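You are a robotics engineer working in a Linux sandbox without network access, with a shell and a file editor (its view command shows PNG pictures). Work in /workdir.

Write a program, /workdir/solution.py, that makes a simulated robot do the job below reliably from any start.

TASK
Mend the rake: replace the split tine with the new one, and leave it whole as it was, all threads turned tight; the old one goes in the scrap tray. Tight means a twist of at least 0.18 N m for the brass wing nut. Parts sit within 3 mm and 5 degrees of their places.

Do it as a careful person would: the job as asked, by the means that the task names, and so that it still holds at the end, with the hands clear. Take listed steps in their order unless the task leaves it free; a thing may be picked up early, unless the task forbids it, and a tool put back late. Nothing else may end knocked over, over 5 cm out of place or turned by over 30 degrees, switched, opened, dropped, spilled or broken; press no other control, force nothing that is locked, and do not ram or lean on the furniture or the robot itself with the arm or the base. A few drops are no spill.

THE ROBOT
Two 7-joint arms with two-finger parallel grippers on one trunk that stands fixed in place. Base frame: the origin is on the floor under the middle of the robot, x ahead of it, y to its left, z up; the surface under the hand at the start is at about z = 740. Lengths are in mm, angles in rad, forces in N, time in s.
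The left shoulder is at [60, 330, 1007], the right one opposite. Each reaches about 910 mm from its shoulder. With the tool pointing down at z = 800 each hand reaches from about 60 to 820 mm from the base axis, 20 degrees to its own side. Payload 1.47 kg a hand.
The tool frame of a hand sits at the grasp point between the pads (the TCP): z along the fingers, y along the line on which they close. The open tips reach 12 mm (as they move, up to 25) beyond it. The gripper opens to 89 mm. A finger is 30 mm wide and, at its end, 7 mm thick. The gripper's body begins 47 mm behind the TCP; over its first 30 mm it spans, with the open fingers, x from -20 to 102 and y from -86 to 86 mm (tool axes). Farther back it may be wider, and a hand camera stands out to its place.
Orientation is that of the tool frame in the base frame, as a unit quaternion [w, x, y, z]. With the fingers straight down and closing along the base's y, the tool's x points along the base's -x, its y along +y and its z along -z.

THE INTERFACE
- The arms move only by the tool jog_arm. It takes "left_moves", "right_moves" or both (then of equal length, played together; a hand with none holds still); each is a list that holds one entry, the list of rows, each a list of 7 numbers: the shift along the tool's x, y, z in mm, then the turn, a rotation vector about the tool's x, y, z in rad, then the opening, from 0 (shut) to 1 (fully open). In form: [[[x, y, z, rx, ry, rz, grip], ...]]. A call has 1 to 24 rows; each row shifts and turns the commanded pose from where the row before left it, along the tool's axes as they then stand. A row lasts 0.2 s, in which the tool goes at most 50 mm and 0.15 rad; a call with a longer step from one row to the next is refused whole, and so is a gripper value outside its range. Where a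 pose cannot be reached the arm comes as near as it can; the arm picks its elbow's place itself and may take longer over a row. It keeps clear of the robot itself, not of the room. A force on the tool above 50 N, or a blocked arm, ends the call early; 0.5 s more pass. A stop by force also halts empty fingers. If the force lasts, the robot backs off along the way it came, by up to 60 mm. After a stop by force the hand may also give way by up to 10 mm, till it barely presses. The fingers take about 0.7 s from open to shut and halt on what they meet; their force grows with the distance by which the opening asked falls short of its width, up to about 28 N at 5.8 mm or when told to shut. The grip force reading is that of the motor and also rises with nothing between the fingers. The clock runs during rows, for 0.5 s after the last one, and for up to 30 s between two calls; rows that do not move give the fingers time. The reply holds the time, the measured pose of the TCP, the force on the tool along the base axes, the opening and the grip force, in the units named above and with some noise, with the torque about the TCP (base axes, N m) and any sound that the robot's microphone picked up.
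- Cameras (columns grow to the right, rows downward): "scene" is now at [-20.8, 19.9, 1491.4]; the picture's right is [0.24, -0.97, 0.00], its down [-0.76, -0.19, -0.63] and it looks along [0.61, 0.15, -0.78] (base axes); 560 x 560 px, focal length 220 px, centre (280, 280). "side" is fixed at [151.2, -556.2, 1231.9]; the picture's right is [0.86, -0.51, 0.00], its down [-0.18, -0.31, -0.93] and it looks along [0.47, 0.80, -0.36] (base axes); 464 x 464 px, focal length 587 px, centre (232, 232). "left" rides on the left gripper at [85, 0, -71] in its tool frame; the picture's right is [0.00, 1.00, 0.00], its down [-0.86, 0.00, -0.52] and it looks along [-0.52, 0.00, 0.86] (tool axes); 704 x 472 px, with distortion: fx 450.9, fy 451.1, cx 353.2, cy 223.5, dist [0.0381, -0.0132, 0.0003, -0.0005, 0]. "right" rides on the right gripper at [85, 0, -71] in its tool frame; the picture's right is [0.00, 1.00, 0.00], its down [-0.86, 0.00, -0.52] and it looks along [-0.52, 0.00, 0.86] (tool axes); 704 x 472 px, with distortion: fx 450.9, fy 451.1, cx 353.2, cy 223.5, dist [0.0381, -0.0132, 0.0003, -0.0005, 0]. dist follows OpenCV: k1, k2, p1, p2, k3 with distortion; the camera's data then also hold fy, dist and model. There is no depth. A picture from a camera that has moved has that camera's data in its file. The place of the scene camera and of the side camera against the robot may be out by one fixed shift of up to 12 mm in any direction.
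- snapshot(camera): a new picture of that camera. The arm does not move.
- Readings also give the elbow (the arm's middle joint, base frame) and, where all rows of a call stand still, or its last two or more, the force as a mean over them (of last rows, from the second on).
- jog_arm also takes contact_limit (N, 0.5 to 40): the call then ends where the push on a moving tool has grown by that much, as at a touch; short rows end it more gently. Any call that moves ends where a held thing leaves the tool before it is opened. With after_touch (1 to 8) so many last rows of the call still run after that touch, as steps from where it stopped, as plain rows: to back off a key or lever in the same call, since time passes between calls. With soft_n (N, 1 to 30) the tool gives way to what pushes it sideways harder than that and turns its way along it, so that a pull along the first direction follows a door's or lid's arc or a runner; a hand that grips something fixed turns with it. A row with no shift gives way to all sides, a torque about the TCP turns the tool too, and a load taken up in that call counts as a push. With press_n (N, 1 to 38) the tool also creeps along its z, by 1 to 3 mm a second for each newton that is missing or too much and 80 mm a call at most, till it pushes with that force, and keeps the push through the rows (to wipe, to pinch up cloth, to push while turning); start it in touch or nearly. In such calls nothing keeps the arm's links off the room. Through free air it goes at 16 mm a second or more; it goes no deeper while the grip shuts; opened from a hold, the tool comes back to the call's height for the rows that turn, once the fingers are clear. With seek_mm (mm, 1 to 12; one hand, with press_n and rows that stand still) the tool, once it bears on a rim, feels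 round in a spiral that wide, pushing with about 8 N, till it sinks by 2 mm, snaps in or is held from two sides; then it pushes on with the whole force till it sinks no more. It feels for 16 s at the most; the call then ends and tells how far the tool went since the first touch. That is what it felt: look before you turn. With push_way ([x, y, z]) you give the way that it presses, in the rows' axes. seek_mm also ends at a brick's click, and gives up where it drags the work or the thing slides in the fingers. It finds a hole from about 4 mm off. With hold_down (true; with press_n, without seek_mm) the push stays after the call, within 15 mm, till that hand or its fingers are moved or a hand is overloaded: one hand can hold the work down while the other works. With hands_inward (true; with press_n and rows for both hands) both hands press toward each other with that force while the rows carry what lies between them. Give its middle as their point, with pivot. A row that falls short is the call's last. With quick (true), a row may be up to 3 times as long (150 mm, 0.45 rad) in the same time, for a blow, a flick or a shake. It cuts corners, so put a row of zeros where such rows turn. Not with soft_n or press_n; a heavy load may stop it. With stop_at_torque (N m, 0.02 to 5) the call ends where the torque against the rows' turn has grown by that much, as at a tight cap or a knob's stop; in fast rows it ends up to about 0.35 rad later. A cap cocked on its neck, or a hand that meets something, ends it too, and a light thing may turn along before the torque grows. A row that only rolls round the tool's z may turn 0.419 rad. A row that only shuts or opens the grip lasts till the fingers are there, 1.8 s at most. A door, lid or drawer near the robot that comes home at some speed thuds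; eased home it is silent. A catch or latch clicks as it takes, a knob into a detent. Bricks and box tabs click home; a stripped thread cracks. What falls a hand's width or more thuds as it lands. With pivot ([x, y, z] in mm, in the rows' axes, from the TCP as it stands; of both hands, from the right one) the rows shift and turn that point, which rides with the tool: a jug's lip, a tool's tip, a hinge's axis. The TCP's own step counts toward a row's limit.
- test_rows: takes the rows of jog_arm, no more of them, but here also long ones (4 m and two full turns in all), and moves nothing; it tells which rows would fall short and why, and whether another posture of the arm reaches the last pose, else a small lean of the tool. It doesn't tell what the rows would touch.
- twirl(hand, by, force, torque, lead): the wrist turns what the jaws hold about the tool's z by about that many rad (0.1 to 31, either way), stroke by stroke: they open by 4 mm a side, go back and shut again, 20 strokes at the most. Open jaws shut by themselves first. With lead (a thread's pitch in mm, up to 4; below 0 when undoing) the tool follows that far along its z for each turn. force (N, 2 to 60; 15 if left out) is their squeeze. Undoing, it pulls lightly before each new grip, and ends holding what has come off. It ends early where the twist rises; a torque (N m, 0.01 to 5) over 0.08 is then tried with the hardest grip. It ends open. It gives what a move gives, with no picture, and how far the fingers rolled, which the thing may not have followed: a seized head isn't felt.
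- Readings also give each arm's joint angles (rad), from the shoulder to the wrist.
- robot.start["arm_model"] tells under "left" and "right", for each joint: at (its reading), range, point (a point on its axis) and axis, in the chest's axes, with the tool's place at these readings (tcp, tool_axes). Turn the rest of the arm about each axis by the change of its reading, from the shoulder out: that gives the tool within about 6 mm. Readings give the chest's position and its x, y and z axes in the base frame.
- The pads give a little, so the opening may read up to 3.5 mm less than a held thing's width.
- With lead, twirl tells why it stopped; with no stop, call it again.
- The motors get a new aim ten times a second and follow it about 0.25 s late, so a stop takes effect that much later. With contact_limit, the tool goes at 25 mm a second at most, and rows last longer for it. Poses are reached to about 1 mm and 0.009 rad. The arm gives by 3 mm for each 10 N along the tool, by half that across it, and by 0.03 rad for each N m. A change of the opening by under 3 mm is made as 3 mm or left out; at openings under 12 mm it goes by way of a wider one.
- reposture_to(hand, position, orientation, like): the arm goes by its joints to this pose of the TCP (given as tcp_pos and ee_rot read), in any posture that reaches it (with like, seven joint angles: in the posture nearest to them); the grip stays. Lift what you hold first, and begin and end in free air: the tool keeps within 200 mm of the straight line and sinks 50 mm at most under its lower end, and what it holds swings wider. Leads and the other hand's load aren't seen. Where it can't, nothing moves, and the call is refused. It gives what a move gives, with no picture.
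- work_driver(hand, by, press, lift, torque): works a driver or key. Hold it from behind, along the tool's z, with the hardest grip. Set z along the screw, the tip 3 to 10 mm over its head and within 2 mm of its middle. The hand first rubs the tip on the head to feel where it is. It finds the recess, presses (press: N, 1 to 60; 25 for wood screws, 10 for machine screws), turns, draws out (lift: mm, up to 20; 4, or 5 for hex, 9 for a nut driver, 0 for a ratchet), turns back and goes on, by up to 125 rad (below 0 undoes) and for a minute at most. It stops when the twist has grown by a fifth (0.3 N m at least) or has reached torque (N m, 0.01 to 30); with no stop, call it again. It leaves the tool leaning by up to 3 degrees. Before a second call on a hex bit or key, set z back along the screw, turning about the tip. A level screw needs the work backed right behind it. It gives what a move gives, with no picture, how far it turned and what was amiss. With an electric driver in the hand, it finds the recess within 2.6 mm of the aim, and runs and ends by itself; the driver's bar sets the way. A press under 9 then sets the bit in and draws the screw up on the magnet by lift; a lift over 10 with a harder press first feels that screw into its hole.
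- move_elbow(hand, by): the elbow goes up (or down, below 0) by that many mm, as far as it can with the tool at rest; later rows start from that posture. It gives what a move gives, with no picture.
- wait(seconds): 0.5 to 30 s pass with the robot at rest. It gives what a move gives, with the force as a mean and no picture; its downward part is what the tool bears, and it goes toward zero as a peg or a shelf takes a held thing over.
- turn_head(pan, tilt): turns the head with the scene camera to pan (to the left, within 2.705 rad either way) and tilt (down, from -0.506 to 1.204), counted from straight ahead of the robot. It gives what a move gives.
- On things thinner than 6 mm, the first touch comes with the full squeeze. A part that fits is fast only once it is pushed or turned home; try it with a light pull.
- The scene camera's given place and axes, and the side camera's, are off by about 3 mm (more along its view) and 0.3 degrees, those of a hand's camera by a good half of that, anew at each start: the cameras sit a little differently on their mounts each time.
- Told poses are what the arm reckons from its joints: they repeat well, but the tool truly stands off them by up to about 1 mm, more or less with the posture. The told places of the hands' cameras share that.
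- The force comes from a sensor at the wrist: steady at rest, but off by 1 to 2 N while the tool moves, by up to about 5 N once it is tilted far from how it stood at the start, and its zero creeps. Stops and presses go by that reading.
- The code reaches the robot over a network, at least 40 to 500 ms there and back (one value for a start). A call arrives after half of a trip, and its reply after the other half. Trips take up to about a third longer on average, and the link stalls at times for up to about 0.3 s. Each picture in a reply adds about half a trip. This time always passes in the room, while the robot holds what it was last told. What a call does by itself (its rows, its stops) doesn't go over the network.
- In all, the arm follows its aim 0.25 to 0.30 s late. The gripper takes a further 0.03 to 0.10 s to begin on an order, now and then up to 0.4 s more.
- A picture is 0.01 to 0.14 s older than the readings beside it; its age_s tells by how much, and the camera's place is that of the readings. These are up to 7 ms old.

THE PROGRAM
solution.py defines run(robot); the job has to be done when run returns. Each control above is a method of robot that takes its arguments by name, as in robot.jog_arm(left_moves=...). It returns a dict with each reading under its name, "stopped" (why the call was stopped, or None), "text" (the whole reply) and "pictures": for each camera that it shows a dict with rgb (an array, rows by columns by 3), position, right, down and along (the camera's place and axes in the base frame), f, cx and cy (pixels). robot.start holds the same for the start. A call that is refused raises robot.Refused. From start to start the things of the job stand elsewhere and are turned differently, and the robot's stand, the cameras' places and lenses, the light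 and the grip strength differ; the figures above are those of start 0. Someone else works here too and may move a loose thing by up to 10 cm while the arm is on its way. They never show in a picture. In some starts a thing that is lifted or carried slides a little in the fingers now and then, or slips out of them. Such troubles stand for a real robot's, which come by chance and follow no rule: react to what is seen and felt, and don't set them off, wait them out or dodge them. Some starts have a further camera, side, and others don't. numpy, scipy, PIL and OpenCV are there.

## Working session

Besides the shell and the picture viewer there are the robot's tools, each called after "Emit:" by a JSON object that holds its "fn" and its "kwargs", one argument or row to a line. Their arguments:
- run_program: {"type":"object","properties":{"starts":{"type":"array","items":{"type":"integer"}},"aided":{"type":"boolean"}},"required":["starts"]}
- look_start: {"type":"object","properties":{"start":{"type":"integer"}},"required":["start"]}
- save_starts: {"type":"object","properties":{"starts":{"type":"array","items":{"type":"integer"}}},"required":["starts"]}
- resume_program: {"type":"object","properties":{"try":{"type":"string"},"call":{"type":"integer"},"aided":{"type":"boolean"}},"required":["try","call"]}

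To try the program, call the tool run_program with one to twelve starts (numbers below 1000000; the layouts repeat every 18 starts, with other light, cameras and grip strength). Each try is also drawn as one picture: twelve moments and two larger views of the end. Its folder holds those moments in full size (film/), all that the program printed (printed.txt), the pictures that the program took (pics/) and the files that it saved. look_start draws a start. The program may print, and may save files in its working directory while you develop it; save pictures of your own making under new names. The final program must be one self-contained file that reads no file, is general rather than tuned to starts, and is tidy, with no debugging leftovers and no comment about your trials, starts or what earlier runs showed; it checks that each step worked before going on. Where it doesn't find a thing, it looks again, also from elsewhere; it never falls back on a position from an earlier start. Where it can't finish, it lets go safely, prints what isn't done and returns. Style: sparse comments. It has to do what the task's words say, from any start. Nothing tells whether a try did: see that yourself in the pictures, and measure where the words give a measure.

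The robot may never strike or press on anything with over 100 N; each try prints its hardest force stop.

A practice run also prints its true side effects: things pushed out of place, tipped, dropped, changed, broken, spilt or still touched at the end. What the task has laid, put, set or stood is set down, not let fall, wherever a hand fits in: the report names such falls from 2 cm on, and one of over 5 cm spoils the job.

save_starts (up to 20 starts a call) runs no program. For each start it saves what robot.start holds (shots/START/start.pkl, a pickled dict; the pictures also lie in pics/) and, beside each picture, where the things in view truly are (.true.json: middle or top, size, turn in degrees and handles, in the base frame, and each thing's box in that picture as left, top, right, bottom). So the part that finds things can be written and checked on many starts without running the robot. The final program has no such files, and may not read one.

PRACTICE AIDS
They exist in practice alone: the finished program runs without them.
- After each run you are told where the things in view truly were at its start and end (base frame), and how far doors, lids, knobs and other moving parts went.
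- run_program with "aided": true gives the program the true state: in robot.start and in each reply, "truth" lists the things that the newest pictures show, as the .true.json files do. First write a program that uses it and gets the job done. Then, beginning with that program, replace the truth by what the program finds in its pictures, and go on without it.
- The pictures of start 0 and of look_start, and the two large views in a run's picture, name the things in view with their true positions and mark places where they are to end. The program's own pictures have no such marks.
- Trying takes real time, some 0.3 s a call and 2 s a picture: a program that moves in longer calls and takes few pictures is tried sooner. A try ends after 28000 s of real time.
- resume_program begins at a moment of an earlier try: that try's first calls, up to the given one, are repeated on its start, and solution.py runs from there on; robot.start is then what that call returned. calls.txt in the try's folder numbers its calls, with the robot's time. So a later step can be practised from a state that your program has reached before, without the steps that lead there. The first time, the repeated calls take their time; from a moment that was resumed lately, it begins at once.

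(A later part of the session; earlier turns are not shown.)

```bash
cd /workdir && wc -l src/*.py && cat src/45_bench.py
```

```text
   97 src/10_base.py
  164 src/20_view.py
  180 src/30_parts.py
  170 src/35_loose.py
  257 src/40_arms.py
  249 src/45_bench.py
  680 src/50_job.py
 1797 total

# ---------------------------------------------------------------- the bench and what is on it

LOOK_HEIGHT = BENCH + 240
TINE_HEIGHT = STUD_TOP + 130
NUT_BOX = [((-18, -9, 0), (18, 9, 21))]
BOXES = {'plates': [((-42, -174, 0), (42, 174, 8)), ((40, -22, 0), (215, 22, 8))],
         'posts': [((-32, 122, 0), (32, 164, 103)), ((-32, -164, 0), (32, -122, 103)), ((170, -20, 0), (210, 20, 115))],
         'wood': [((-19, -146, 80), (19, 146, 109)), ((-10, -94, 20), (10, 94, 124)), ((15, -14, 83), (250, 14, 146))],
         'fittings': [((-12, -130, 108), (12, 130, 156))],
         'holder': [((-26, -40, 0), (26, 40, 52))], 'spare': [((-9, -9, 0), (9, 9, 108))],
         'tray': [((-71, y - 3, -25), (71, y + 3, 0)) for y in (-53, 53)]
         + [((x - 3, -56, -25), (x + 3, 56, 0)) for x in (-68, 68)],
         'keeper': [((-128, -11, -12), (128, 11, 0))], 'left': NUT_BOX, 'right': NUT_BOX}
RAKE = ('plates', 'posts', 'wood', 'fittings')


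def grips(part, pose):
    """Ways to a lying part: (cost, [start, close, grip, lifted])."""
    leans = itertools.product((0, 10, -10, 20, -20, -40), (0, 10, -10))
    for (cost, tips, yaw, slope), (pitch, roll) in itertools.product(part.holds(pose), leans):
        rotation = pitched(yaw, slope + rad(pitch), rad(roll))
        corner = [np.clip(0.6 * pitch, -12, 12), 0, 25]
        goal = tips + (part.opening / 2 + 4) * np.sin(rad(abs(roll))) * UP - rotation @ corner, rotation
        start = backed(goal, 70)
        yield cost + abs(pitch) + 3 * abs(roll), [start, backed(goal, 30), goal, raised(start, 60)]


class Bench:
    """Where things are (the nuts go by the names of their hands), and how strays are found and brought back."""

    def __init__(self, robot):
        self.arms = Arms(robot)
        self.places, self.studs, self.on_stud = {}, {}, set(HANDS)
        self.set_rake(LEVEL, PI / 2)

    def set_rake(self, middle, yaw):
        self.yaw = near(yaw - PI / 2, 0, PI)
        self.rake = upright(at(middle, BENCH), self.yaw)
        self.places.update(dict.fromkeys(RAKE, self.rake))

    def set_studs(self, places):
        self.studs.update({hand: at(point, STUD_TOP) for hand, point in places.items()})
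        self.set_rake(np.mean(list(self.studs.values()), 0), bearing(self.studs['left'] - self.studs['right']))

    def camera_to(self, side):
        """The yaw that puts a hand's camera toward the left (1) or right (-1) end of the rake."""
        return self.yaw + PI + side * PI / 2

    def on_rake(self, along, height):
        return at(placed(along * Y, self.rake), height)

    def middle_spot(self):
        """Bare bench in front of the rake that both hands reach."""
        spots = [placed(-distance * X, self.rake) for distance in range(100, 261, 10)]
        return max(spots, key=lambda spot: min(gap(np.linspace(spot - 50 * Y, spot + 50 * Y, 5), self.obstacles()), 45))

    def boxes(self, *names):
        return [(self.places[name], np.array(low, float), np.array(high, float))
                for name in names if name in self.places for low, high in BOXES[name]]

    def obstacles(self, *but):
        return self.boxes(*(name for name in BOXES if name not in but))

    def obstacles_above(self, height, *but):
        boxes = self.obstacles(*but, *['fittings'] * bool(height > BENCH + 80))
        return [(place, low, high) for place, low, high in boxes if place[0][2] + high[2] > height + 6]

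    def look_down(self, hand, point, yaw, height, ahead=0.0):
        """A picture with the point so far toward the camera's side of the TCP."""
        self.arms.travel({hand: within_reach(hand, (at(point, height) + ahead * heading(yaw), attitude(yaw)))},
                         TINE_HEIGHT if self.arms.held[hand] else SAFE_HEIGHT)
        return self.arms.look(hand)

    def sweep(self, hand, around):
        """Pictures from two sides of where a thing should be, then of the whole bench."""
        arms = self.arms
        grid = [placed(np.array([x, y, 0]), self.rake) for x in (-110, -290, 110) for y in (-330, -110, 110, 330)]
        grid.sort(key=lambda point: norm(point - around))
        for looker, point in [(hand, around)] + [(HANDS[int(point[1] < 0)], point) for point in grid]:
            if not arms.held[looker]:
                arms.jaws(looker, FULL_OPENING)
            for side in (1, -1):
                height = TINE_HEIGHT if arms.held[looker] else LOOK_HEIGHT
                yield self.look_down(looker, point, self.camera_to(side * SIDE[looker]), height, -35)

    def search(self, name, hand, around, spot):
        for view in self.sweep(hand, around):
            if (found := spot(view)) is not None:
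                return found
        raise Again(f'the {name} is nowhere to be seen')

    def set_down(self, hand, pose, opening):
        """Lowers what the hand holds until the bench takes it, at about this tool pose, and lets go."""
        arms = self.arms
        arms.travel({hand: raised(pose, 40)})
        arms.go(hand, raised(pose, 20))
        arms.held[hand] = 0.0
        arms.feel(hand, raised(pose, -8), step=3)
        arms.open(hand, opening)
        arms.rise(hand, 40, 20)

    def coloured(self, view, part):
        """The pixels of a part's colour, less those of known things that look like it."""
        alike = {NUT: self.boxes(*HANDS) + [cube(self.studs[hand], 20) for hand in self.on_stud], STRIP: [],
                 NEW_TINE: self.boxes('wood'), SPLIT_TINE: self.boxes('tray', 'holder', 'posts')}[part]
        return part.colour(view) & ~grown(view.covered(alike), 4)

    def patch(self, view, part, point):
        return Patch(view, part, self.coloured(view, part), view.dark | view.covered(self.obstacles()), point)

    def candidates(self, view, part):
        """Places on the bench or on top of the rake where a picture seems to show the part, with their match."""
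        shown, wood = self.coloured(view, part), view.covered(self.boxes('wood'))
        for blobs in zip(*(view.blobs(shown, level + 8, 80) for level in (BENCH, part.perch))):
            fits = []
            for level, blob in zip((BENCH, part.perch), blobs):
                x, y, _ = local(blob.middle, self.rake)
                if level == BENCH:
                    possible = -360 < x < 250 and abs(y) < 520 and view.share(wood, blob.points) < 0.5
                else:
                    possible = abs(x) < 20 + part.size / 3 and abs(y) < 180
                if possible and part.size / 3 < blob.length < 1.6 * part.size and 6 < blob.width < 60:
                    pose, match = fit_silhouette(part, [self.patch(view, part, blob.middle)], at(blob.middle, level))
                    fits.append((match, at(placed(part.middle, pose), level)))
            if fits:
                yield max(fits, key=lambda fit: fit[0])

    def examine(self, part, hand, point):
        """The pose of a part at about a point and its match, from two pictures taken over it."""
        looker = hand if SIDE[hand] * point[1] > -50 else other(hand)
        x = local(point, self.rake)[0]
        aside = (point[2] == BENCH) * np.sign(x) * max(90 - abs(x), 0) * self.rake[1][:, 0]
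        self.arms.jaws(looker, FULL_OPENING)
        views = [self.look_down(looker, point + aside, self.camera_to(side * SIDE[looker]), LOOK_HEIGHT, -15)
                 for side in (-1, 1)]
        return fit_silhouette(part, [self.patch(view, part, point + 8 * UP) for view in views], point)

    def locate(self, part, hand, around):
        """The pose of a stray part: the first good match, or else the best fair one on the whole bench."""
        best, examined = (None, 0.48), []
        for view in self.sweep(hand, around):
            likely = [(match, point) for match, point in self.candidates(view, part)
                      if match > 0.5 and all(norm(point - earlier) > 8 for earlier in examined)]
            for _, point in sorted(likely, key=lambda fit: norm(fit[1] - around) / 1000 - fit[0])[:2]:
                examined.append(point)
                best = max(best, self.examine(part, hand, point), key=lambda fit: fit[1])
                if best[1] > 0.6:
                    return best[0]
        if best[0] is None:
            raise Again(f'the {part.name} is nowhere to be seen')
        return best[0]

    def send_hand(self, owner, options, width, boxes):
        """Brings a hand, the owner if it can, to the first pose of the best way; returns the hand and the way."""
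        for hand in (owner, other(owner)):
            if way := best_way(hand, options, width, boxes):
                self.arms.travel({other(hand): rest_pose(other(hand))})
                self.arms.jaws(hand, width)
                self.arms.travel({hand: way[0]})
                return hand, way
        return None, None

    def pick_up(self, part, pose, owner):
        """Lifts a stray part; returns the hand that holds it and its pose in it, or None if no hand has room."""
        arms, foot = self.arms, part.foot(pose)
        hand, way = self.send_hand(owner, list(grips(part, pose)), part.opening, self.obstacles_above(foot))
        if hand is None:
            return None, None
        start, close, goal, _ = way
        arms.go(hand, close)
        if arms.feel(hand, goal, limit=5, step=4) and norm(arms.pose(hand)[0] - goal[0]) > 6:
            arms.go(hand, start)
            return None, None
        arms.grip(hand, 7, part.opening - 5)
        grasp = compose(inverse(arms.pose(hand)), pose)
        arms.go(hand, close, step=6)
        arms.go(hand, start, within_reach(hand, raised(start, max(STUD_TOP - 45 - foot, 0))))
        return hand, grasp

    def drag(self, part, pose, owner):
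        """Wipes a part that no hand can get around toward open bench, with shut fingers; returns about where."""
        arms, foot, options = self.arms, part.foot(pose), []
        points, middle = placed(part.points, pose), at(placed(part.middle, pose), foot)
        boxes = self.obstacles_above(foot)
        nearest = [min(gap(points, [box]), 3) for box in boxes]
        for angle, length in itertools.product(self.yaw + rad(np.arange(0, 360, 30)), (25, 50, 80, 120)):
            shift = length * heading(angle)
            swept = np.vstack([points + share * shift for share in np.linspace(0, 1, 9)])
            if any(gap(swept, [box]) < least for box, least in zip(boxes, nearest)):
                continue
            easy = [grip for grip in grips(part, (pose[0] + shift, pose[1])) if grip[0] <= 50]
            if not any(best_way(hand, easy, part.opening + 10, boxes) for hand in HANDS):
                continue
            front, room = at(points[(points @ shift).argmax()], foot), gap(points + shift, boxes)
            touches = [(0, middle - 22 * heading(angle)), (15, middle - 11 * heading(angle)), (30, middle),
                       (50, 0.85 * front + 0.15 * middle)]
            for (cost, touch), lean, quarter in itertools.product(touches, (0, 20, 35, 50), range(4)):
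                rotation = attitude(angle + quarter * PI / 2, rad(lean) * heading(angle + PI / 2))
                start = touch + 8 * UP - 25 * rotation[:, 2], rotation
                cost += lean / 2 - min(room, 70) + length / 8 - 10 * (quarter % 2)
                above = raised(start, 30)
                options.append((cost, [backed(above, 60), above, start, (start[0] + shift, rotation)]))
        hand, way = self.send_hand(owner, options if foot < BENCH + 80 else [], 0, self.obstacles_above(foot, 'plates'))
        if hand is None:
            raise Again(f'there is no room for a hand around the {part.name}')
        shift = way[3][0] - way[2][0]
        arms.go(hand, way[1])
        arms.feel(hand, raised(way[2], -14), step=4)
        point, rotation = arms.pose(hand)
        arms.feel(hand, (point + shift - UP, rotation), limit=12, step=5)
        arms.rise(hand, 40, 20)
        return middle + shift

    def put_down(self, hand, part, grasp, spot, yaw):
        """Sets a part down as nearly in the wanted attitude as the hand can lean."""
        options, fingertips = [], hand_points(self.arms.width(hand))[:35]
        for way, roll, pitch in itertools.product((yaw, yaw + PI), part.rolls, range(-62, 25, 2)):
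            rotation = pitched(way, rad(pitch), rad(roll))
            tool = compose(part.resting(spot, rotation @ grasp[1]), inverse(grasp))
            tool = raised(tool, max(spot[2] - placed(fingertips, tool)[:, 2].min(), 0))
            cost = part.fault(rotation @ grasp[1], yaw) + abs(pitch) / 10 - 3 * SIDE[hand] * np.sin(way)
            options.append((2 * cost, [tool]))
        way = best_way(hand, options, self.arms.width(hand) + 12, self.obstacles())
        if way is None:
            raise Again(f'there is no room to put the {part.name} down')
        self.set_down(hand, way[0], self.arms.width(hand) + 12)

    def bring_back(self, part, owner, spot, yaw, slack=0.0, pose=None):
        """Moves a stray part, if need be from hand to hand, until it lies as it should; returns its pose.

        With slack it may stay that far off the spot if there is room around it. The split tine is always laid anew.
        """
        around, laid = spot, part is not SPLIT_TINE
        for _ in range(8):
            pose = pose or self.locate(part, owner, around)
            off = norm(at(placed(part.middle, pose), part.foot(pose)) - spot)
            roomy = gap(placed(part.points, pose), self.obstacles()) > 45 and part.foot(pose) < BENCH + 8
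            if laid and part.fault(pose[1], yaw) < 20 and (off < 30 or roomy and off < slack):
                return pose
            hand, grasp = self.pick_up(part, pose, owner)
            if hand is None:
                around = self.drag(part, pose, owner)
            else:
                around, laid = spot if hand == owner else self.middle_spot(), True
                self.put_down(hand, part, grasp, around, yaw if hand == owner else self.camera_to(1))
            pose = None
        raise Again(f'the {part.name} will not lie as it should')
```

```bash
cd /workdir && cat src/40_arms.py src/35_loose.py
```

```text
# ---------------------------------------------------------------- the arms

FULL_OPENING = 88.8
CAMERA = np.array([85.0, 0.0, -71.0])
SAFE_HEIGHT = STUD_TOP + 50
MOST_STRETCH = 636.0


def attitude(yaw, lean=LEVEL):
    """Fingers down with the camera toward -heading(yaw), then leaned by a level rotation vector."""
    return turn(lean) @ turn(yaw * UP) @ np.diag([-1.0, 1.0, -1.0])


def yaw_and_lean(rotation):
    axis = np.cross(-UP, rotation[:, 2])
    lean = axis / max(norm(axis), 1e-9) * np.arctan2(norm(axis), -rotation[2, 2])
    return bearing(-(turn(-lean) @ rotation)[:, 0]), lean


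def pitched(yaw, pitch, roll=0.0):
    """An attitude with the camera's side lowered by pitch, then rolled about heading(yaw)."""
    return turn(roll * heading(yaw)) @ attitude(yaw, pitch * heading(yaw - PI / 2))


def righting_pitch(grasp):
    """The pitch at which a part with this pose in the hand stands upright."""
    return np.arctan2(-grasp[1][0, 2], -grasp[1][2, 2])


def other(hand):
    return HANDS[hand == 'left']


def shoulder(hand):
    return np.array([60.0, 330.0 * SIDE[hand], 1007.0])


def rest_pose(hand):
    return np.array([380.0, 340.0 * SIDE[hand], SAFE_HEIGHT + 80]), attitude(PI + SIDE[hand] * PI / 2)


def middle_yaw(hand, point):
    """The yaw at which the last joint is in the middle of its range."""
    return PI + bearing(point - shoulder(hand))


def easy_posture(hand, pose):
    """Roughly the joint angles with the elbow up, between shoulder and hand."""
    swivel = near(yaw_and_lean(pose[1])[0] - middle_yaw(hand, pose[0]), 0)
    return [float(-SIDE[hand] * bearing(pose[0] - shoulder(hand))), 0.2, 0.0, 1.4, 0.0, 1.3, float(SIDE[hand] * swivel)]


def stretch(hand, pose):
    """Distance from the shoulder to the wrist."""
    x, y, z = local(shoulder(hand), pose)
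    return np.hypot(z + 247, np.hypot(x, y) - 76)


def within_reach(hand, pose):
    point, rotation = pose
    for _ in range(100):
        if stretch(hand, (point, rotation)) < MOST_STRETCH + 4:
            break
        point = point + 4 * heading(middle_yaw(hand, point))
    return point, rotation


def hand_points(width):
    """Points on the fingertips, fingers, knuckles, body, camera and wrist, in the tool's frame."""
    half = width / 2
    slices = [(25, -15, 15, half + 7), (10, -15, 15, half + 14), (-16, -15, 15, half + 15), (-28, -13, 13, half + 33),
              (-38, -13, 13, half + 49), (-58, -13, 13, half + 49), (-48, -22, 30, 50), (-100, -33, 35, 50),
              (-82, -56, -32, 18), (-116, -56, -32, 18), (-62, 70, 102, 24), (-100, 40, 105, 24), (-170, -40, 40, 52)]
    return np.array([(x, y, z) for z, back, front, side in slices
                     for x in np.linspace(back, front, 5) for y in np.linspace(-side, side, 7)])


def gap(points, boxes):
    """Least distance from points to boxes."""
    return min((norm(np.maximum(np.maximum(low - local(points, pose), local(points, pose) - high), 0), axis=1).min()
                for pose, low, high in boxes), default=np.inf)


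def best_way(hand, options, width, boxes):
    """The poses of the cheapest (cost, poses) that the arm reaches and the hand has room for, or None."""
    points, best = hand_points(width), (np.inf, None)
    for cost, poses in sorted(options, key=lambda option: option[0]):
        if cost >= best[0]:
            break
        swivel = abs(near(yaw_and_lean(poses[0][1])[0] - middle_yaw(hand, poses[0][0]), 0))
        if swivel > 2.6 or max(stretch(hand, pose) for pose in [raised(poses[0], 45), *poses]) > MOST_STRETCH:
            continue
        room = min(gap(placed(points, pose), boxes) for pose in poses)
        cost += 2 * max(20 - room, 0) + 30 * max(swivel - 2, 0)
        if room > 2 and cost < best[0]:
            best = cost, poses
    return best[1]


class Arms:
    def __init__(self, robot):
        self.robot, self.state = robot, dict(robot.start)
        self.opening = dict.fromkeys(HANDS, FULL_OPENING)
        self.held = dict.fromkeys(HANDS, 0.0)
        self.mount_error = dict.fromkeys(HANDS, LEVEL)

    def pose(self, hand):
        w, x, y, z = self.state[hand + '_ee_rot']
        return np.array(self.state[hand + '_tcp_pos'], float), Rotation.from_quat([x, y, z, w]).as_matrix()

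    def yaw(self, hand):
        point, rotation = self.pose(hand)
        last_joint = self.state[hand + '_joint angles'][6]
        return near(yaw_and_lean(rotation)[0], middle_yaw(hand, point) + SIDE[hand] * last_joint)

    def width(self, hand):
        return self.state[hand + '_grip_width']

    def force(self, hand):
        return np.array(self.state[hand + '_contact_force'], float)

    def twist(self, hand):
        return self.state[hand + '_torque'][2]

    def look(self, camera):
        return View(self.robot.snapshot(camera=camera)['pictures'][camera], self.mount_error.get(camera, LEVEL))

    def row(self, hand, shift=LEVEL, spin=LEVEL):
        return [*map(float, shift), *map(float, spin), min(self.opening[hand] / FULL_OPENING, 1.0)]

    def still(self, hand, count=1):
        return [self.row(hand)] * count

    def jaws(self, hand, width):
        self.opening[hand] = float(width)
        if width:
            self.held[hand] = 0.0
        return self.still(hand)

    def roll(self, hand, yaw_change, step=0.4):
        count = int(np.ceil(abs(yaw_change) / step))
        return [self.row(hand, spin=-yaw_change / count * UP) for _ in range(count)]

    def path(self, hand, goals, step):
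        point, rotation = self.pose(hand)
        yaw, lean, rows = self.yaw(hand), yaw_and_lean(rotation)[1], []
        for goal in goals:
            new_yaw, new_lean = yaw_and_lean(goal[1])
            new_yaw, start = near(new_yaw, middle_yaw(hand, goal[0])), point
            if abs(new_yaw - yaw) > 0.6:
                rows += self.roll(hand, new_yaw - yaw)
                yaw, rotation = new_yaw, attitude(new_yaw, lean)
            count = int(max(norm(goal[0] - start) / step, (abs(new_yaw - yaw) + norm(new_lean - lean)) / 0.14)) + 1
            for part in np.arange(1, count + 1) / count:
                ahead = start + part * (goal[0] - start)
                turned = attitude(yaw + part * (new_yaw - yaw), lean + part * (new_lean - lean))
                rows.append(self.row(hand, (ahead - point) @ rotation, rotvec(rotation.T @ turned)))
                point, rotation = ahead, turned
            yaw, lean = new_yaw, new_lean
            rows += self.still(hand)
        return rows

    def play(self, rows, **options):
        """Runs rows for one or both hands; tells whether they ran to their end."""
        count = max(map(len, rows.values()))
        rows = {hand: moves + self.still(hand, count - len(moves)) for hand, moves in rows.items()}
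        for first in range(0, count, 24):
            reply = self.robot.jog_arm(**{hand + '_moves': [moves[first:first + 24]] for hand, moves in rows.items()},
                                       **options)
            self.state.update(reply)
            for hand in HANDS:
                gone = f'({hand} hand): the held thing left' in reply['text']
                if self.held[hand] and (gone or self.width(hand) < self.held[hand] - 3):
                    self.held[hand] = 0.0
                    raise Again(f'a part slipped out of the {hand} hand')
            if reply['stopped'] or 'out of reach' in reply['text']:
                return False
        return True

    def run_through(self, routes, step=45):
        for _ in range(2):
            if self.play({hand: self.path(hand, goals, step) + self.still(hand) for hand, goals in routes.items()}):
                return
            if 'the held thing left' not in self.state['text']:
                break
        raise Again('a move was cut short')

    def go(self, hand, *goals, step=45):
        self.run_through({hand: goals}, step)

    def rise(self, hand, by, step=45):
        self.go(hand, raised(self.pose(hand), by), step=step)

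    def feel(self, hand, *goals, limit=3.0, step=2.0):
        """Moves until something is touched; tells whether it was."""
        return not self.play({hand: self.path(hand, goals, step)}, contact_limit=limit)

    def reach_for(self, hand, goal, last=25):
        """Takes the open hand down around a thing, the last of the way by feel."""
        self.go(hand, raised(goal, last))
        if self.feel(hand, goal, limit=6, step=5) and self.pose(hand)[0][2] > goal[0][2] + 3:
            raise Again(f'the {hand} hand met something on its way down')

    def weigh(self, hand):
        self.play({hand: self.still(hand, 3)})
        return -self.force(hand)[2]

    def open(self, hand, width):
        self.play({hand: self.jaws(hand, width)})

    def grip(self, hand, least, most):
        self.play({hand: self.jaws(hand, 0) + self.still(hand)})
        if not least < self.width(hand) < most:
            self.open(hand, self.width(hand) + 15)
            raise Again(f'the {hand} hand missed its grip')
        self.held[hand] = least

    def askew(self, hand):
        """Whether the shoulder has swung round or the elbow has sunk, as they may on a straight way."""
        joints = self.state[hand + '_joint angles']
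        return abs(joints[0] - easy_posture(hand, self.pose(hand))[0]) > 1.3 or abs(joints[4]) > 0.9

    def swing(self, hand, pose):
        """Goes by the joints into the easy posture; tells whether it could."""
        x, y, z, w = Rotation.from_matrix(pose[1]).as_quat().tolist()
        try:
            self.state.update(self.robot.reposture_to(hand=hand, position=pose[0].tolist(), orientation=[w, x, y, z],
                                                      like=easy_posture(hand, pose)))
        except self.robot.Refused:
            return False
        if self.state['stopped']:
            raise Again('a move was cut short')
        return True

    def travel(self, goals, height=SAFE_HEIGHT):
        """Up, across and down to the goals; an idle hand that is in the way goes aside first."""
        routes = {}
        for hand in sorted(goals, key=lambda hand: SIDE[hand] * self.pose(hand)[0][1]):
            here, goal, idle = self.pose(hand), goals[hand], other(hand)
            passed = np.linspace(here[0], goal[0], 20) - self.pose(idle)[0]
            if idle not in goals and not self.held[idle] and (
                    norm(passed[:, :2], axis=1).min() < 200 or SIDE[hand] * passed[-1, 1] < 100):
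                self.travel({idle: rest_pose(idle), hand: here})
            routes[hand], distance = [goal], norm((goal[0] - here[0])[:2])
            if distance < 4 and norm(rotvec(goal[1].T @ here[1])) < 0.1:
                continue
            up, across = (within_reach(hand, (at(pose[0], max(pose[0][2], height)), pose[1])) for pose in (here, goal))
            free = not self.held[hand] and max(here[1][2, 2], goal[1][2, 2]) < -0.75
            if free and (distance > 150 or self.askew(hand)):
                if norm(up[0] - here[0]) > 5:
                    self.go(hand, up)
                if self.swing(hand, across):
                    continue
            routes[hand][:0] = up, across
        self.run_through(routes)


# ---------------------------------------------------------------- parts that lie anyhow

def rod(*stations):
    return np.vstack([ring(radius, height, count=14)[:, 0] for radius, height in stations])


def slant(axis, other_axis):
    """Angle between two lines, in degrees."""
    return np.degrees(np.arccos(min(abs(axis @ other_axis), 1.0)))


class Part:
    """A body of convex pieces.

    Each kind tells the attitudes in which it rests, its colour, where it can be held (cost, place of the
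    fingertips, yaw and pitch of the tool), and its fault: how far an attitude is from the one wanted.
    """
    rolls, perch = (0,), HEAD_TOP

    def __init__(self, name, pieces):
        self.name = name
        self.points, self.cuts = np.vstack(pieces), np.cumsum([len(piece) for piece in pieces])[:-1]
        self.middle = (self.points.min(0) + self.points.max(0)) / 2
        self.size = np.ptp(self.points, axis=0).max()

    def foot(self, pose):
        return placed(self.points, pose)[:, 2].min()

    def resting(self, point, rotation):
        """The pose with the part's middle over a point and its foot at the point's height."""
        origin = at(point - rotation @ self.middle, 0)
        return at(origin, point[2] - self.foot((origin, rotation))), rotation


class Nut(Part):
    opening, perch = 46.0, KEEPER_TOP
    rests = [turn(rad(roll) * Y) @ turn(rad(tilt) * X)
             for tilt, roll in ((0, 0), (90, -22), (90, 0), (90, 22), (128, 0), (180, 0))]

    def __init__(self):
        wings = [np.array([(end * r, face, z) for r, z in WING for face in (1.85, -1.85)]) for end in (1, -1)]
        super().__init__('nut', [rod((HUB_RADIUS, 0), (HUB_RADIUS, HUB_HEIGHT)), *wings])

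    def colour(self, view):
        return view.brass

    def holds(self, pose):
        """A lying nut is best held by its wing tips, with its base sticking out from the fingers."""
        baseward = near(bearing(pose[1][:, 0]) + PI / 2, bearing(-pose[1][:, 2]), PI)
        lying = pose[1][2, 2] < 0.7
        height = self.perch + 1.5 if pose[0][2] > BEAM_TOP else self.foot(pose) + (-1.5 if lying else 2)
        if lying:
            yield 0, at(placed(18 * UP, pose), height) - 7 * heading(baseward), baseward, 0.0
        for angle, shy in itertools.product(range(0, 360, 15), (0, 9)):
            cost, yaw = {90: 50, 0: 60}.get(angle % 180, 90) + 4 * shy, baseward + rad(angle)
            yield cost, at(placed(self.middle, pose), height + shy) - shy * heading(yaw), yaw, 0.0

    def fault(self, rotation, yaw):
        """Let go at under 40 degrees, a nut rights itself; else it had best lie on its hub, base to the robot."""
        tilt = np.degrees(np.arccos(np.clip(rotation[2, 2], -1, 1)))
        return min(tilt, min(48 + 4 * abs(tilt - 90), 98 + 4 * abs(tilt - 128)) - 8 * rotation[0, 2])


class Keeper(Part):
    opening, rests, rolls = 38.0, [np.eye(3), turn(PI / 2 * X)], (0, 45, -45)

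    def __init__(self):
        corners = itertools.product(np.linspace(-0.5, 0.5, 9), (-0.5, 0.5), (-1, 0))
        super().__init__('keeper', [KEEPER * list(corners)])

    def colour(self, view):
        return view.red

    def holds(self, pose):
        depth = abs(pose[1][2, 1:]) @ KEEPER[1:] / 2 - 11
        for axis in (pose[1][:, 0], -pose[1][:, 0]):
            for along in (0, 55, -55, 100, -100):
                tips = placed(self.middle, pose) + along * axis + depth * UP
                yield abs(along) / 3, tips, bearing(axis), np.arcsin(axis[2])

    def fault(self, rotation, yaw):
        return slant(rotation[:, 2], UP) + slant(rotation[:, 0], heading(yaw))


class Tine(Part):
    opening, rests = 30.0, [turn(rad(tilt) * Y) for tilt in (87, 115, 68)]

    def __init__(self, name, pale):
        self.pale = pale
        super().__init__(name, [rod((HEAD_RADIUS, 0), (HEAD_RADIUS, -HEAD_HEIGHT)),
                                rod((5, -HEAD_HEIGHT), (5, -45), (5, -73), (1.8, -TINE_LENGTH))])

    def colour(self, view):
        if self.pale:
            return view.yellow & ~view.brass
        around = cv2.morphologyEx(view.light, cv2.MORPH_CLOSE, np.ones((35, 35)))
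        labels = cv2.connectedComponents((view.light < 0.35).astype(np.uint8))[1]
        fingers = grown(np.isin(labels, labels[-1]) & (labels > 0), 5)
        darker = view.light < np.where(grown(view.bench, 8), 0.8, 0.63) * around
        shaded = darker & ~(view.bench | view.yellow | view.red | fingers)
        return grown(~grown(~shaded, 2), 2)

    def holds(self, pose):
        """The new tine is best held by its head, with the point away from the camera."""
        for down, radius in ((5, 8), (45, 6), (70, 5)):
            for way in (1, -1):
                cost = 0.7 * (down - 5) + 30 * (way < 0) if self.pale else abs(down - 45)
                yield cost, placed(-down * UP, pose) - radius * UP, bearing(-way * pose[1][:, 2]), 0.0

    def fault(self, rotation, yaw):
        return slant(rotation[:, 2], heading(yaw))


NUT, STRIP, NEW_TINE, SPLIT_TINE = Nut(), Keeper(), Tine('new tine', True), Tine('split tine', False)


class Patch:
    """The pixels of a part's colour near a point, in a picture where some of the part may be hidden."""

    def __init__(self, view, part, shown, hidden, point):
        labels = cv2.connectedComponents(shown.astype(np.uint8))[1]
        close = view.covered([cube(point, part.size / 4)]) & shown
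        self.view, self.part, self.shown = view, part, np.isin(labels, labels[close])
        self.against = np.where(hidden | shown, 0.35, 1.0) * ~self.shown
        self.area = self.shown.sum()

    def overlap(self, pose):
        """The number of pixels that silhouette and colour share, and the number that either takes up."""
        pixels = self.view.project(placed(self.part.points, pose))
        low, high = (np.clip(edge, 0, self.view.size).astype(int) for edge in (pixels.min(0) - 1, pixels.max(0) + 2))
        if (high <= low).any():
            return 0, self.area
        drawn, window = np.zeros((high - low)[::-1], np.uint8), np.s_[low[1]:high[1], low[0]:high[0]]
        for piece in np.split((16 * (pixels - low)).astype(np.int32), self.part.cuts):
            cv2.fillConvexPoly(drawn, cv2.convexHull(piece), 1, shift=4)
        return np.count_nonzero(drawn & self.shown[window]), self.area + (drawn * self.against[window]).sum()


def fit_silhouette(part, patches, point):
    """The pose, resting at about the point, that fits the patches best, and their match from 0 to 1."""
    def match(pose):
        both, either = np.sum([patch.overlap(pose) for patch in patches], 0)
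        return both / max(either, 1)

    def improve(pose, moves, steps):
        best = match(pose)
        for step in steps:
            for _ in range(15):
                before = best
                for move in np.vstack([moves, -moves]) * step:
                    middle, spin = placed(part.middle, pose), turn(move[3:] * 2.5 / part.size)
                    trial = middle + move[:3] + spin @ (pose[0] - middle), spin @ pose[1]
                    if (score := match(trial)) > best:
                        best, pose = score, trial
                if best == before:
                    break
        return best, pose

    fits = []
    for rest in part.rests:
        starts = sorted((part.resting(point, turn(yaw * UP) @ rest) for yaw in rad(np.arange(0, 360, 10))), key=match)
        reverse = [pose for pose in starts if (pose[1] @ starts[-1][1].T)[0, 0] < 0]
        fits += [improve(pose, np.eye(6)[[0, 1, 5]], (8, 3, 1, 0.4)) for pose in (starts[-1], reverse[-1])]
    fits.sort(key=lambda fit: -fit[0])
    if len(patches) > 1:
        freed = [improve(pose, np.eye(6), (6, 3, 1.5, 0.6)) for _, pose in fits[:4]]
        fits += [(score - 0.05, pose) for score, pose in freed]
    return max(fits, key=lambda fit: fit[0])[::-1]
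```

```bash
cd /workdir && cat src/50_job.py | sed -n 1,380p
```

```text
# ---------------------------------------------------------------- the job

NUT_GRIP = 27.0      # height of the TCP over a nut's base
NUT_FREE = 6.0       # thread between a seated nut and a loose one, at 1 mm a turn
NUT_OPENING = 46.0
KEEPER_GRIP = np.array([55.0, 0.0, 14.0])
SOCKET_DEPTH, HOLDER_DEPTH = 86.0, 42.0
TIGHT = 0.45         # N m, well above the 0.18 asked for


def triangulate(sights, height=None):
    """Where rays meet: (place, error of the camera's mount); the error is found only if the height is known."""
    rows, sums = [], []
    for view, point in sights:
        across = np.eye(3) - np.outer(unit(point - view.eye), unit(point - view.eye))
        rows.append(across if height is None else np.c_[across[:, :2], -across @ view.axes.T])
        sums.append(across @ (view.eye - (height or 0) * UP))
    numbers = np.linalg.lstsq(np.vstack(rows), np.concatenate(sums), rcond=None)[0]
    return (numbers, LEVEL) if height is None else (at(numbers, height), numbers[2:])


def tine_grip(top, yaw, pitch, behind):
    """Tool pose for a standing tine: tilted so that one corner of the fingers passes the heads beside it."""
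    rotation = pitched(yaw, -pitch)
    return top + behind * heading(yaw) - 13 * UP - rotation @ [-15, 0, 25], rotation


class Job(Bench):
    def __init__(self, robot):
        super().__init__(robot)
        self.overview = [View(picture) for picture in robot.start['pictures'].values()]
        self.thread, self.spots = {}, {}
        self.tray = self.holder = self.socket = None
        self.doubtful, self.tight, self.setbacks = set(), set(), 0

    # ---- the survey

    def wider_looks(self):
        """The pictures so far, then more of them with the arms out of the way."""
        yield
        arms = self.arms
        for x, y, pan in ((380, 400, 0.0), (480, 150, 0.4), (300, 200, -0.4)):
            arms.travel({hand: (np.array([x, y * SIDE[hand], 1090.0]), attitude(rad(180 + 135 * SIDE[hand])))
                         for hand in HANDS})
            arms.state.update(arms.robot.turn_head(pan=pan, tilt=0.85))
            self.overview += [arms.look(camera) for camera in ('scene', *HANDS)]
            yield

    def find_rake(self):
        for _ in self.wider_looks():
            strips = [blob for view in self.overview for blob in view.blobs(view.red, KEEPER_TOP - 3, 40)
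                      if 170 < blob.length < 290 and blob.width < 60 and 300 < blob.middle[0] < 850]
            if strips:
                strip = min(strips, key=lambda blob: abs(blob.length - KEEPER[0]) + blob.width)
                self.set_rake(strip.middle, strip.yaw)
                if self.find_nuts():
                    return
        raise Again('the rake is nowhere to be seen')

    def find_nuts(self):
        arms, nuts = self.arms, {}
        guesses = {hand: self.on_rake(STUD_SPAN * SIDE[hand], KEEPER_TOP) for hand in HANDS}
        for side in (1, -1):
            for hand in HANDS:
                arms.jaws(hand, 70)
            arms.travel({hand: within_reach(hand, (guesses[hand] + 115 * UP, attitude(self.camera_to(side))))
                         for hand in HANDS})
            for hand in set(HANDS) - set(nuts):
                view = arms.look(hand)
                blobs = [blob for blob in view.blobs(view.brass, KEEPER_TOP + 10, 150) if 14 < blob.length < 60]
                for blob in sorted(blobs, key=lambda blob: norm((blob.middle - guesses[hand])[:2]))[:3]:
                    seen = see_nut(view, at(blob.middle, KEEPER_TOP), 14)
                    if seen and norm(seen[0] - guesses[hand]) < 90:
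                        nuts[hand] = seen[0]
                        break
            if len(nuts) == 2 and abs(norm(nuts['left'] - nuts['right']) - 2 * STUD_SPAN) < 12:
                self.set_studs(nuts)
                return True
        return False

    def see_tray(self, view):
        """Notes where a picture shows the tray; returns that, or None."""
        seen = spot_tray(view, view.covered(self.boxes(*RAKE)))
        if seen:
            self.tray, self.places['tray'] = seen, upright(*seen)
        return seen

    def find_tray(self):
        self.search('tray', 'left', self.tray[0] if self.tray else self.on_rake(300, BENCH), self.see_tray)

    def spare_in_holder(self, view):
        for blob in view.blobs(view.yellow & ~view.covered(self.boxes('wood', 'fittings')), SPARE_TOP, 150):
            if 12 < blob.width < 24 and blob.length < 90 and local(blob.middle, self.rake)[0] < 150:
                outward = unit(at(blob.middle - view.eye, 0))
                end = blob.points[(blob.points @ outward).argmax()]
                top = see_head(view, end - HEAD_RADIUS * outward, 6)
                if top is not None and view.share(view.grey | view.dark, ring(15, -58)[:, 0] + top) > 0.6:
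                    return top
        return None

    def find_spare(self):
        self.holder = self.search('new tine', 'right', self.on_rake(-250, BENCH), self.spare_in_holder)
        self.places['holder'] = self.places['spare'] = upright(at(self.holder, BENCH), self.yaw)

    def choose_spots(self):
        """Bare bench in front of the rake for the keeper and the two nuts."""
        wishes = {'keeper': (np.array([-165, 0, 0]), (45, 150))}
        wishes.update({hand: (np.array([-150, 215 * SIDE[hand], 0]), (45, 45)) for hand in HANDS})
        shifts = sorted((np.array([x, y, 0]) for x in range(-120, 41, 10) for y in range(-100, 101, 10)), key=norm)
        for _ in self.wider_looks():
            benches = [cv2.morphologyEx(view.bench.astype(np.float32), cv2.MORPH_CLOSE, np.ones((5, 5)))
                       for view in self.overview]
            taken = self.obstacles()
            for name, (wish, (across, along)) in wishes.items():
                patch = np.mgrid[-across:across + 1:10, -along:along + 1:10, :1].reshape(3, -1).T
                for shift in shifts:
                    pose = compose(self.rake, upright(wish + shift))
                    points = placed(patch, pose)
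                    pixels = [view.project(points) for view in self.overview]
                    bare = np.any([view.inside(seen) & (view.sample(bench, seen) > 0.5)
                                   for view, bench, seen in zip(self.overview, benches, pixels)], 0)
                    if bare.all() and gap(points, taken) > 10:
                        self.spots[name] = pose[0]
                        taken.append((pose, patch.min(0), patch.max(0)))
                        break
            if len(self.spots) == len(wishes):
                return
        raise Again('there is no room to lay the parts down')

    # ---- the nuts

    def nut_on_stud(self, hand, view):
        """Place and yaw of the nut, which may be anywhere on its thread, or None."""
        return (see_nut(view, at(self.studs[hand], KEEPER_TOP + 2), 9)
                or see_nut(view, at(self.studs[hand], KEEPER_TOP + NUT_FREE + 1), 9))

    def sight_nuts(self, hands, stations):
        """Looks at the nuts on the studs from each (side, shift): rays to their hubs, and the yaw of their wings."""
        arms, sights, wings = self.arms, {hand: [] for hand in hands}, {}
        for side, ahead in stations:
            yaw = self.camera_to(side)
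            for hand in hands:
                arms.jaws(hand, NUT_OPENING)
            arms.travel({hand: (at(self.studs[hand], SAFE_HEIGHT) + ahead * heading(yaw), attitude(yaw))
                         for hand in hands})
            for hand in hands:
                view = arms.look(hand)
                seen = self.nut_on_stud(hand, view)
                if seen is None:
                    raise Again(f'the {hand} nut is not to be seen on its stud')
                sights[hand].append((view, seen[0] + HUB_HEIGHT * UP))
                wings[hand] = seen[1]
        return sights, wings

    def calibrate(self):
        """Seen from both sides and steeply, a seated nut gives away how each camera sits on its hand."""
        sights, _ = self.sight_nuts(HANDS, [(1, 50), (1, 0), (-1, 0)])
        for hand in HANDS:
            place, error = triangulate(sights[hand], KEEPER_TOP + HUB_HEIGHT)
            if norm(error) > 9:
                raise Again('the pictures of a nut disagree')
            self.arms.mount_error[hand] = self.arms.mount_error[hand] + error
            self.set_studs({hand: place})

    def measure_nuts(self, hands, last_side):
        sights, wings = self.sight_nuts(hands, [(-last_side, 0), (last_side, 0)])
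        bases = {hand: triangulate(sights[hand])[0] - HUB_HEIGHT * UP for hand in hands}
        self.set_studs(bases)
        self.thread.update({hand: np.clip(base[2] - KEEPER_TOP, 0, NUT_FREE) for hand, base in bases.items()})
        return {hand: (bases[hand], wings[hand]) for hand in hands}

    def straddle_nuts(self, nuts, way):
        """Sets the open fingers beside the hubs, with room to turn that way (1 undoes)."""
        goals = {hand: (at(base, max(base[2], KEEPER_TOP) + NUT_GRIP), attitude(near(wings, PI - 0.35 * way, PI)))
                 for hand, (base, wings) in nuts.items()}
        self.arms.travel({hand: raised(goal, 25) for hand, goal in goals.items()})
        self.arms.run_through({hand: [goal] for hand, goal in goals.items()}, 10)

    def regrip(self, hand, way):
        arms = self.arms
        return arms.jaws(hand, NUT_OPENING) + arms.roll(hand, -way * PI) + arms.still(hand)

    def stroke(self, hands, way, **options):
        """Turns the nuts to the end of the wrist's stroke, after a new grip where it is there already."""
        arms, rows, end = self.arms, {}, self.camera_to(way)
        for hand in hands:
            rows[hand], angle = [], end - arms.yaw(hand)
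            if way * angle < 0.1:
                rows[hand] += self.regrip(hand, way)
                angle += way * PI
            self.thread[hand] += angle / (2 * PI)
            rows[hand] += arms.jaws(hand, 0) + [arms.row(hand, -angle / (2 * PI) * UP)] + arms.roll(hand, angle)
            rows[hand] += arms.still(hand)
        through = arms.play(rows, **options)
        if through and not all(13.5 < arms.width(hand) < 24 for hand in hands):
            raise Again('a nut is not between the fingers')
        return through

    def undo(self, hands):
        threads = [self.thread[hand] for hand in hands]
        if max(threads) > NUT_FREE + 3 or not self.stroke(hands, 1, stop_at_torque=0.5 if min(threads) > 1 else 2.0):
            raise Again('a nut does not come off')

    def remove_nuts(self):
        arms = self.arms
        self.check_nuts(0)
        hands = sorted(self.on_stud)
        if not hands:
            return
        self.doubtful.update(hands)
        self.straddle_nuts(self.measure_nuts(hands, -1), 1)
        turning = [hand for hand in hands if self.thread[hand] < NUT_FREE - 0.5]
        while turning:
            self.undo(turning)
            turning = [hand for hand in turning if self.thread[hand] < NUT_FREE + 0.45]
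        arms.play({hand: arms.jaws(hand, NUT_OPENING) for hand in hands})
        for hand in hands:
            while not self.lift_off(hand):
                self.free_nut(hand)
            self.set_down(hand, (self.spots[hand] + NUT_GRIP * UP, attitude(self.camera_to(1))), NUT_OPENING)
            self.places[hand] = upright(self.spots[hand], self.camera_to(1))
            self.on_stud.remove(hand)
            self.doubtful.remove(hand)

    def lift_off(self, hand):
        """Tells whether the nut came off; one that still holds bears the light rake."""
        arms = self.arms
        limit, lowest = arms.weigh(hand) + 1.2, arms.pose(hand)
        arms.grip(hand, 13.5, 24)
        for rise in (4, 8):
            arms.rise(hand, rise, 3)
            if arms.weigh(hand) > limit:
                arms.feel(hand, lowest, limit=8)
                arms.open(hand, NUT_OPENING)
                return False
        return True

    def free_nut(self, hand):
        """A nut that sticks at the end of the thread comes free once it is turned in and out again."""
        for _ in range(2):
            self.stroke([hand], -1, stop_at_torque=0.4)
        for _ in range(3):
            self.undo([hand])
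        self.arms.open(hand, NUT_OPENING)

    def check_nuts(self, slack):
        """After a mishap, sees to it that each nut is on its stud or stands on its spot."""
        def over_stud(pose):
            return pose[1][2, 2] > 0.95 and norm((pose[0] - self.studs[hand])[:2]) < 5

        for hand in sorted(self.doubtful & set(HANDS)):
            self.on_stud.discard(hand)
            self.places.pop(hand, None)
            self.arms.jaws(hand, NUT_OPENING)
            view = self.look_down(hand, self.studs[hand], self.camera_to(SIDE[hand]), SAFE_HEIGHT, 25)
            seen = self.nut_on_stud(hand, view)
            if seen and over_stud(upright(*seen)) or over_stud(pose := self.locate(NUT, hand, self.spots[hand])):
                self.on_stud.add(hand)
            else:
                self.places[hand] = self.bring_back(NUT, hand, self.spots[hand], self.camera_to(1), slack, pose)
            self.doubtful.remove(hand)

    def fetch_nut(self, hand):
        """Picks the nut up from its spot by the hub; returns its pose in the hand."""
        arms, (base, rotation) = self.arms, self.places.pop(hand)
        yaw = near(bearing(rotation[:, 0]), middle_yaw(hand, base) + SIDE[hand] * 0.5, PI)
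        arms.jaws(hand, 34)
        arms.travel({hand: (at(base, BENCH + NUT_GRIP + 40) + 25 * heading(yaw), attitude(yaw))})
        seen = see_nut(arms.look(hand), at(base, BENCH), 10)
        if seen is None:
            raise Again('the nut is no longer where it was')
        base, yaw = seen[0], near(seen[1], yaw, PI)
        arms.reach_for(hand, (base + NUT_GRIP * UP, attitude(yaw)))
        arms.grip(hand, 13.5, 19)
        return compose(inverse(arms.pose(hand)), upright(base, yaw))

    def seat_nut(self, hand):
        """Fetches a nut and sets it on the hand's stud."""
        arms, yaw = self.arms, self.camera_to(1)
        self.doubtful.add(hand)
        grasp = self.fetch_nut(hand)

        def tool_at(point):
            rotation = pitched(yaw, righting_pitch(grasp))
            return point - rotation @ grasp[0], rotation

        for _ in range(4):
            arms.travel({hand: tool_at(self.studs[hand] + 10 * UP + 25 * heading(yaw))})
            view = arms.look(hand)
            seen, found = fit_held(view, nut_outline, arms.pose(hand), grasp, rad([0, -12, 12, -24, 24]))
            if found > 0.4:
                rotation = seen[1] if norm(rotvec(seen[1] @ grasp[1].T)) > rad(4) else grasp[1]
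                grasp = placed(HUB_HEIGHT * UP, seen) - HUB_HEIGHT * rotation[:, 2], rotation
            stud = see_stud(view, self.studs[hand], STUD_TOP - KEEPER_TOP)
            goal = tool_at(self.studs[hand] if stud is None else (stud + self.studs[hand]) / 2)
            arms.go(hand, raised(goal, 10), raised(goal, 4), step=15)
            if arms.feel(hand, raised(goal, -12)) and self.sink_nut(hand, grasp):
                break
            arms.rise(hand, 16, 6)
        else:
            raise Again(f'the {hand} nut will not go onto its stud')
        arms.open(hand, NUT_OPENING)
        arms.rise(hand, 28, 14)
        self.doubtful.remove(hand)
        self.on_stud.add(hand)

    def sink_nut(self, hand, grasp):
        """Feels a nut that rests on the stud's tip down to the thread."""
        arms = self.arms
        if placed(grasp[0], arms.pose(hand))[2] < KEEPER_TOP + NUT_FREE + 1.2:
            return True
        arms.play({hand: arms.still(hand, 2)}, press_n=5, seek_mm=4, push_way=(-arms.pose(hand)[1][2]).tolist())
        return 'sank' in arms.state['text'] or placed(grasp[0], arms.pose(hand))[2] < KEEPER_TOP + NUT_FREE + 2

    def tighten(self, hand):
        """Turns a nut on in short steps and reads the twist after each."""
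        arms, twist = self.arms, 0.0
        while twist < TIGHT:
            rows = []
            if arms.yaw(hand) < self.camera_to(-1) + 0.1 - 0.5 * (twist > 0.15):
                rows = self.regrip(hand, -1)
            if arms.opening[hand]:
                rows += arms.jaws(hand, 0)
            angle = rad(np.clip(85 * (TIGHT + 0.06 - twist), 5, 30))
            self.thread[hand] -= angle / (2 * PI)
            arms.play({hand: rows + arms.roll(hand, -angle, 0.18)})
            twist = arms.twist(hand)
            if self.thread[hand] < -3.5 or not 13.5 < arms.width(hand) < 28:
                raise Again(f'the {hand} nut does not draw tight')
        print(f'The {hand} nut is tight at {twist:.2f} N m.')
        arms.open(hand, NUT_OPENING)
        above = at(self.studs[hand], SAFE_HEIGHT)
        arms.go(hand, (above, arms.pose(hand)[1]), (above, attitude(self.camera_to(SIDE[hand]))))

    def screw_nuts(self):
        self.check_nuts(130)
        for hand in sorted(set(HANDS) - self.on_stud):
            self.seat_nut(hand)
        hands = sorted(set(HANDS) - self.tight)
        if hands:
            self.doubtful.update(hands)
            self.straddle_nuts(self.measure_nuts(hands, 1), -1)
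            while turning := [hand for hand in hands if self.thread[hand] > 0.95]:
                if not self.stroke(turning, -1, stop_at_torque=0.4):
                    break
        for hand in hands:
            self.tighten(hand)
            self.tight.add(hand)
            self.doubtful.remove(hand)
        self.measure_nuts(HANDS, 1)
        if max(self.thread.values()) > 3.5:
            raise Again('a nut is tight but does not sit on the keeper')

    # ---- the keeper

    def keeper_hand(self):
        return HANDS[int(self.rake[0][1] < 0)]

    def take_keeper(self, hand, middle, yaw):
        """Grips the level keeper off its middle, so that the camera sees one hole; returns its pose in the hand."""
        def grip_at(middle, yaw):
            return compose(upright(middle, near(yaw, self.camera_to(-SIDE[hand]), PI)), (KEEPER_GRIP, attitude(PI)))

        arms = self.arms
        self.doubtful.add('keeper')
        arms.jaws(hand, 36)
        arms.travel({hand: raised(grip_at(middle, yaw), 45)})
        seen = see_keeper(arms.look(hand), middle, yaw, 12)
        if seen is None:
            raise Again('the keeper is no longer where it was')
        arms.reach_for(hand, grip_at(*seen))
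        arms.grip(hand, 19.5, 24)
        return local(seen[0], arms.pose(hand)) * [1, 0, 1], np.diag([1.0, -1.0, -1.0])

    def keeper_seated(self):
        """Whether the keeper lies down on the heads with each hole over its stud."""
        arms, middle = self.arms, self.on_rake(0, KEEPER_TOP)
        yaws = {hand: self.camera_to(SIDE[hand]) for hand in HANDS}
        for hand in HANDS:
```

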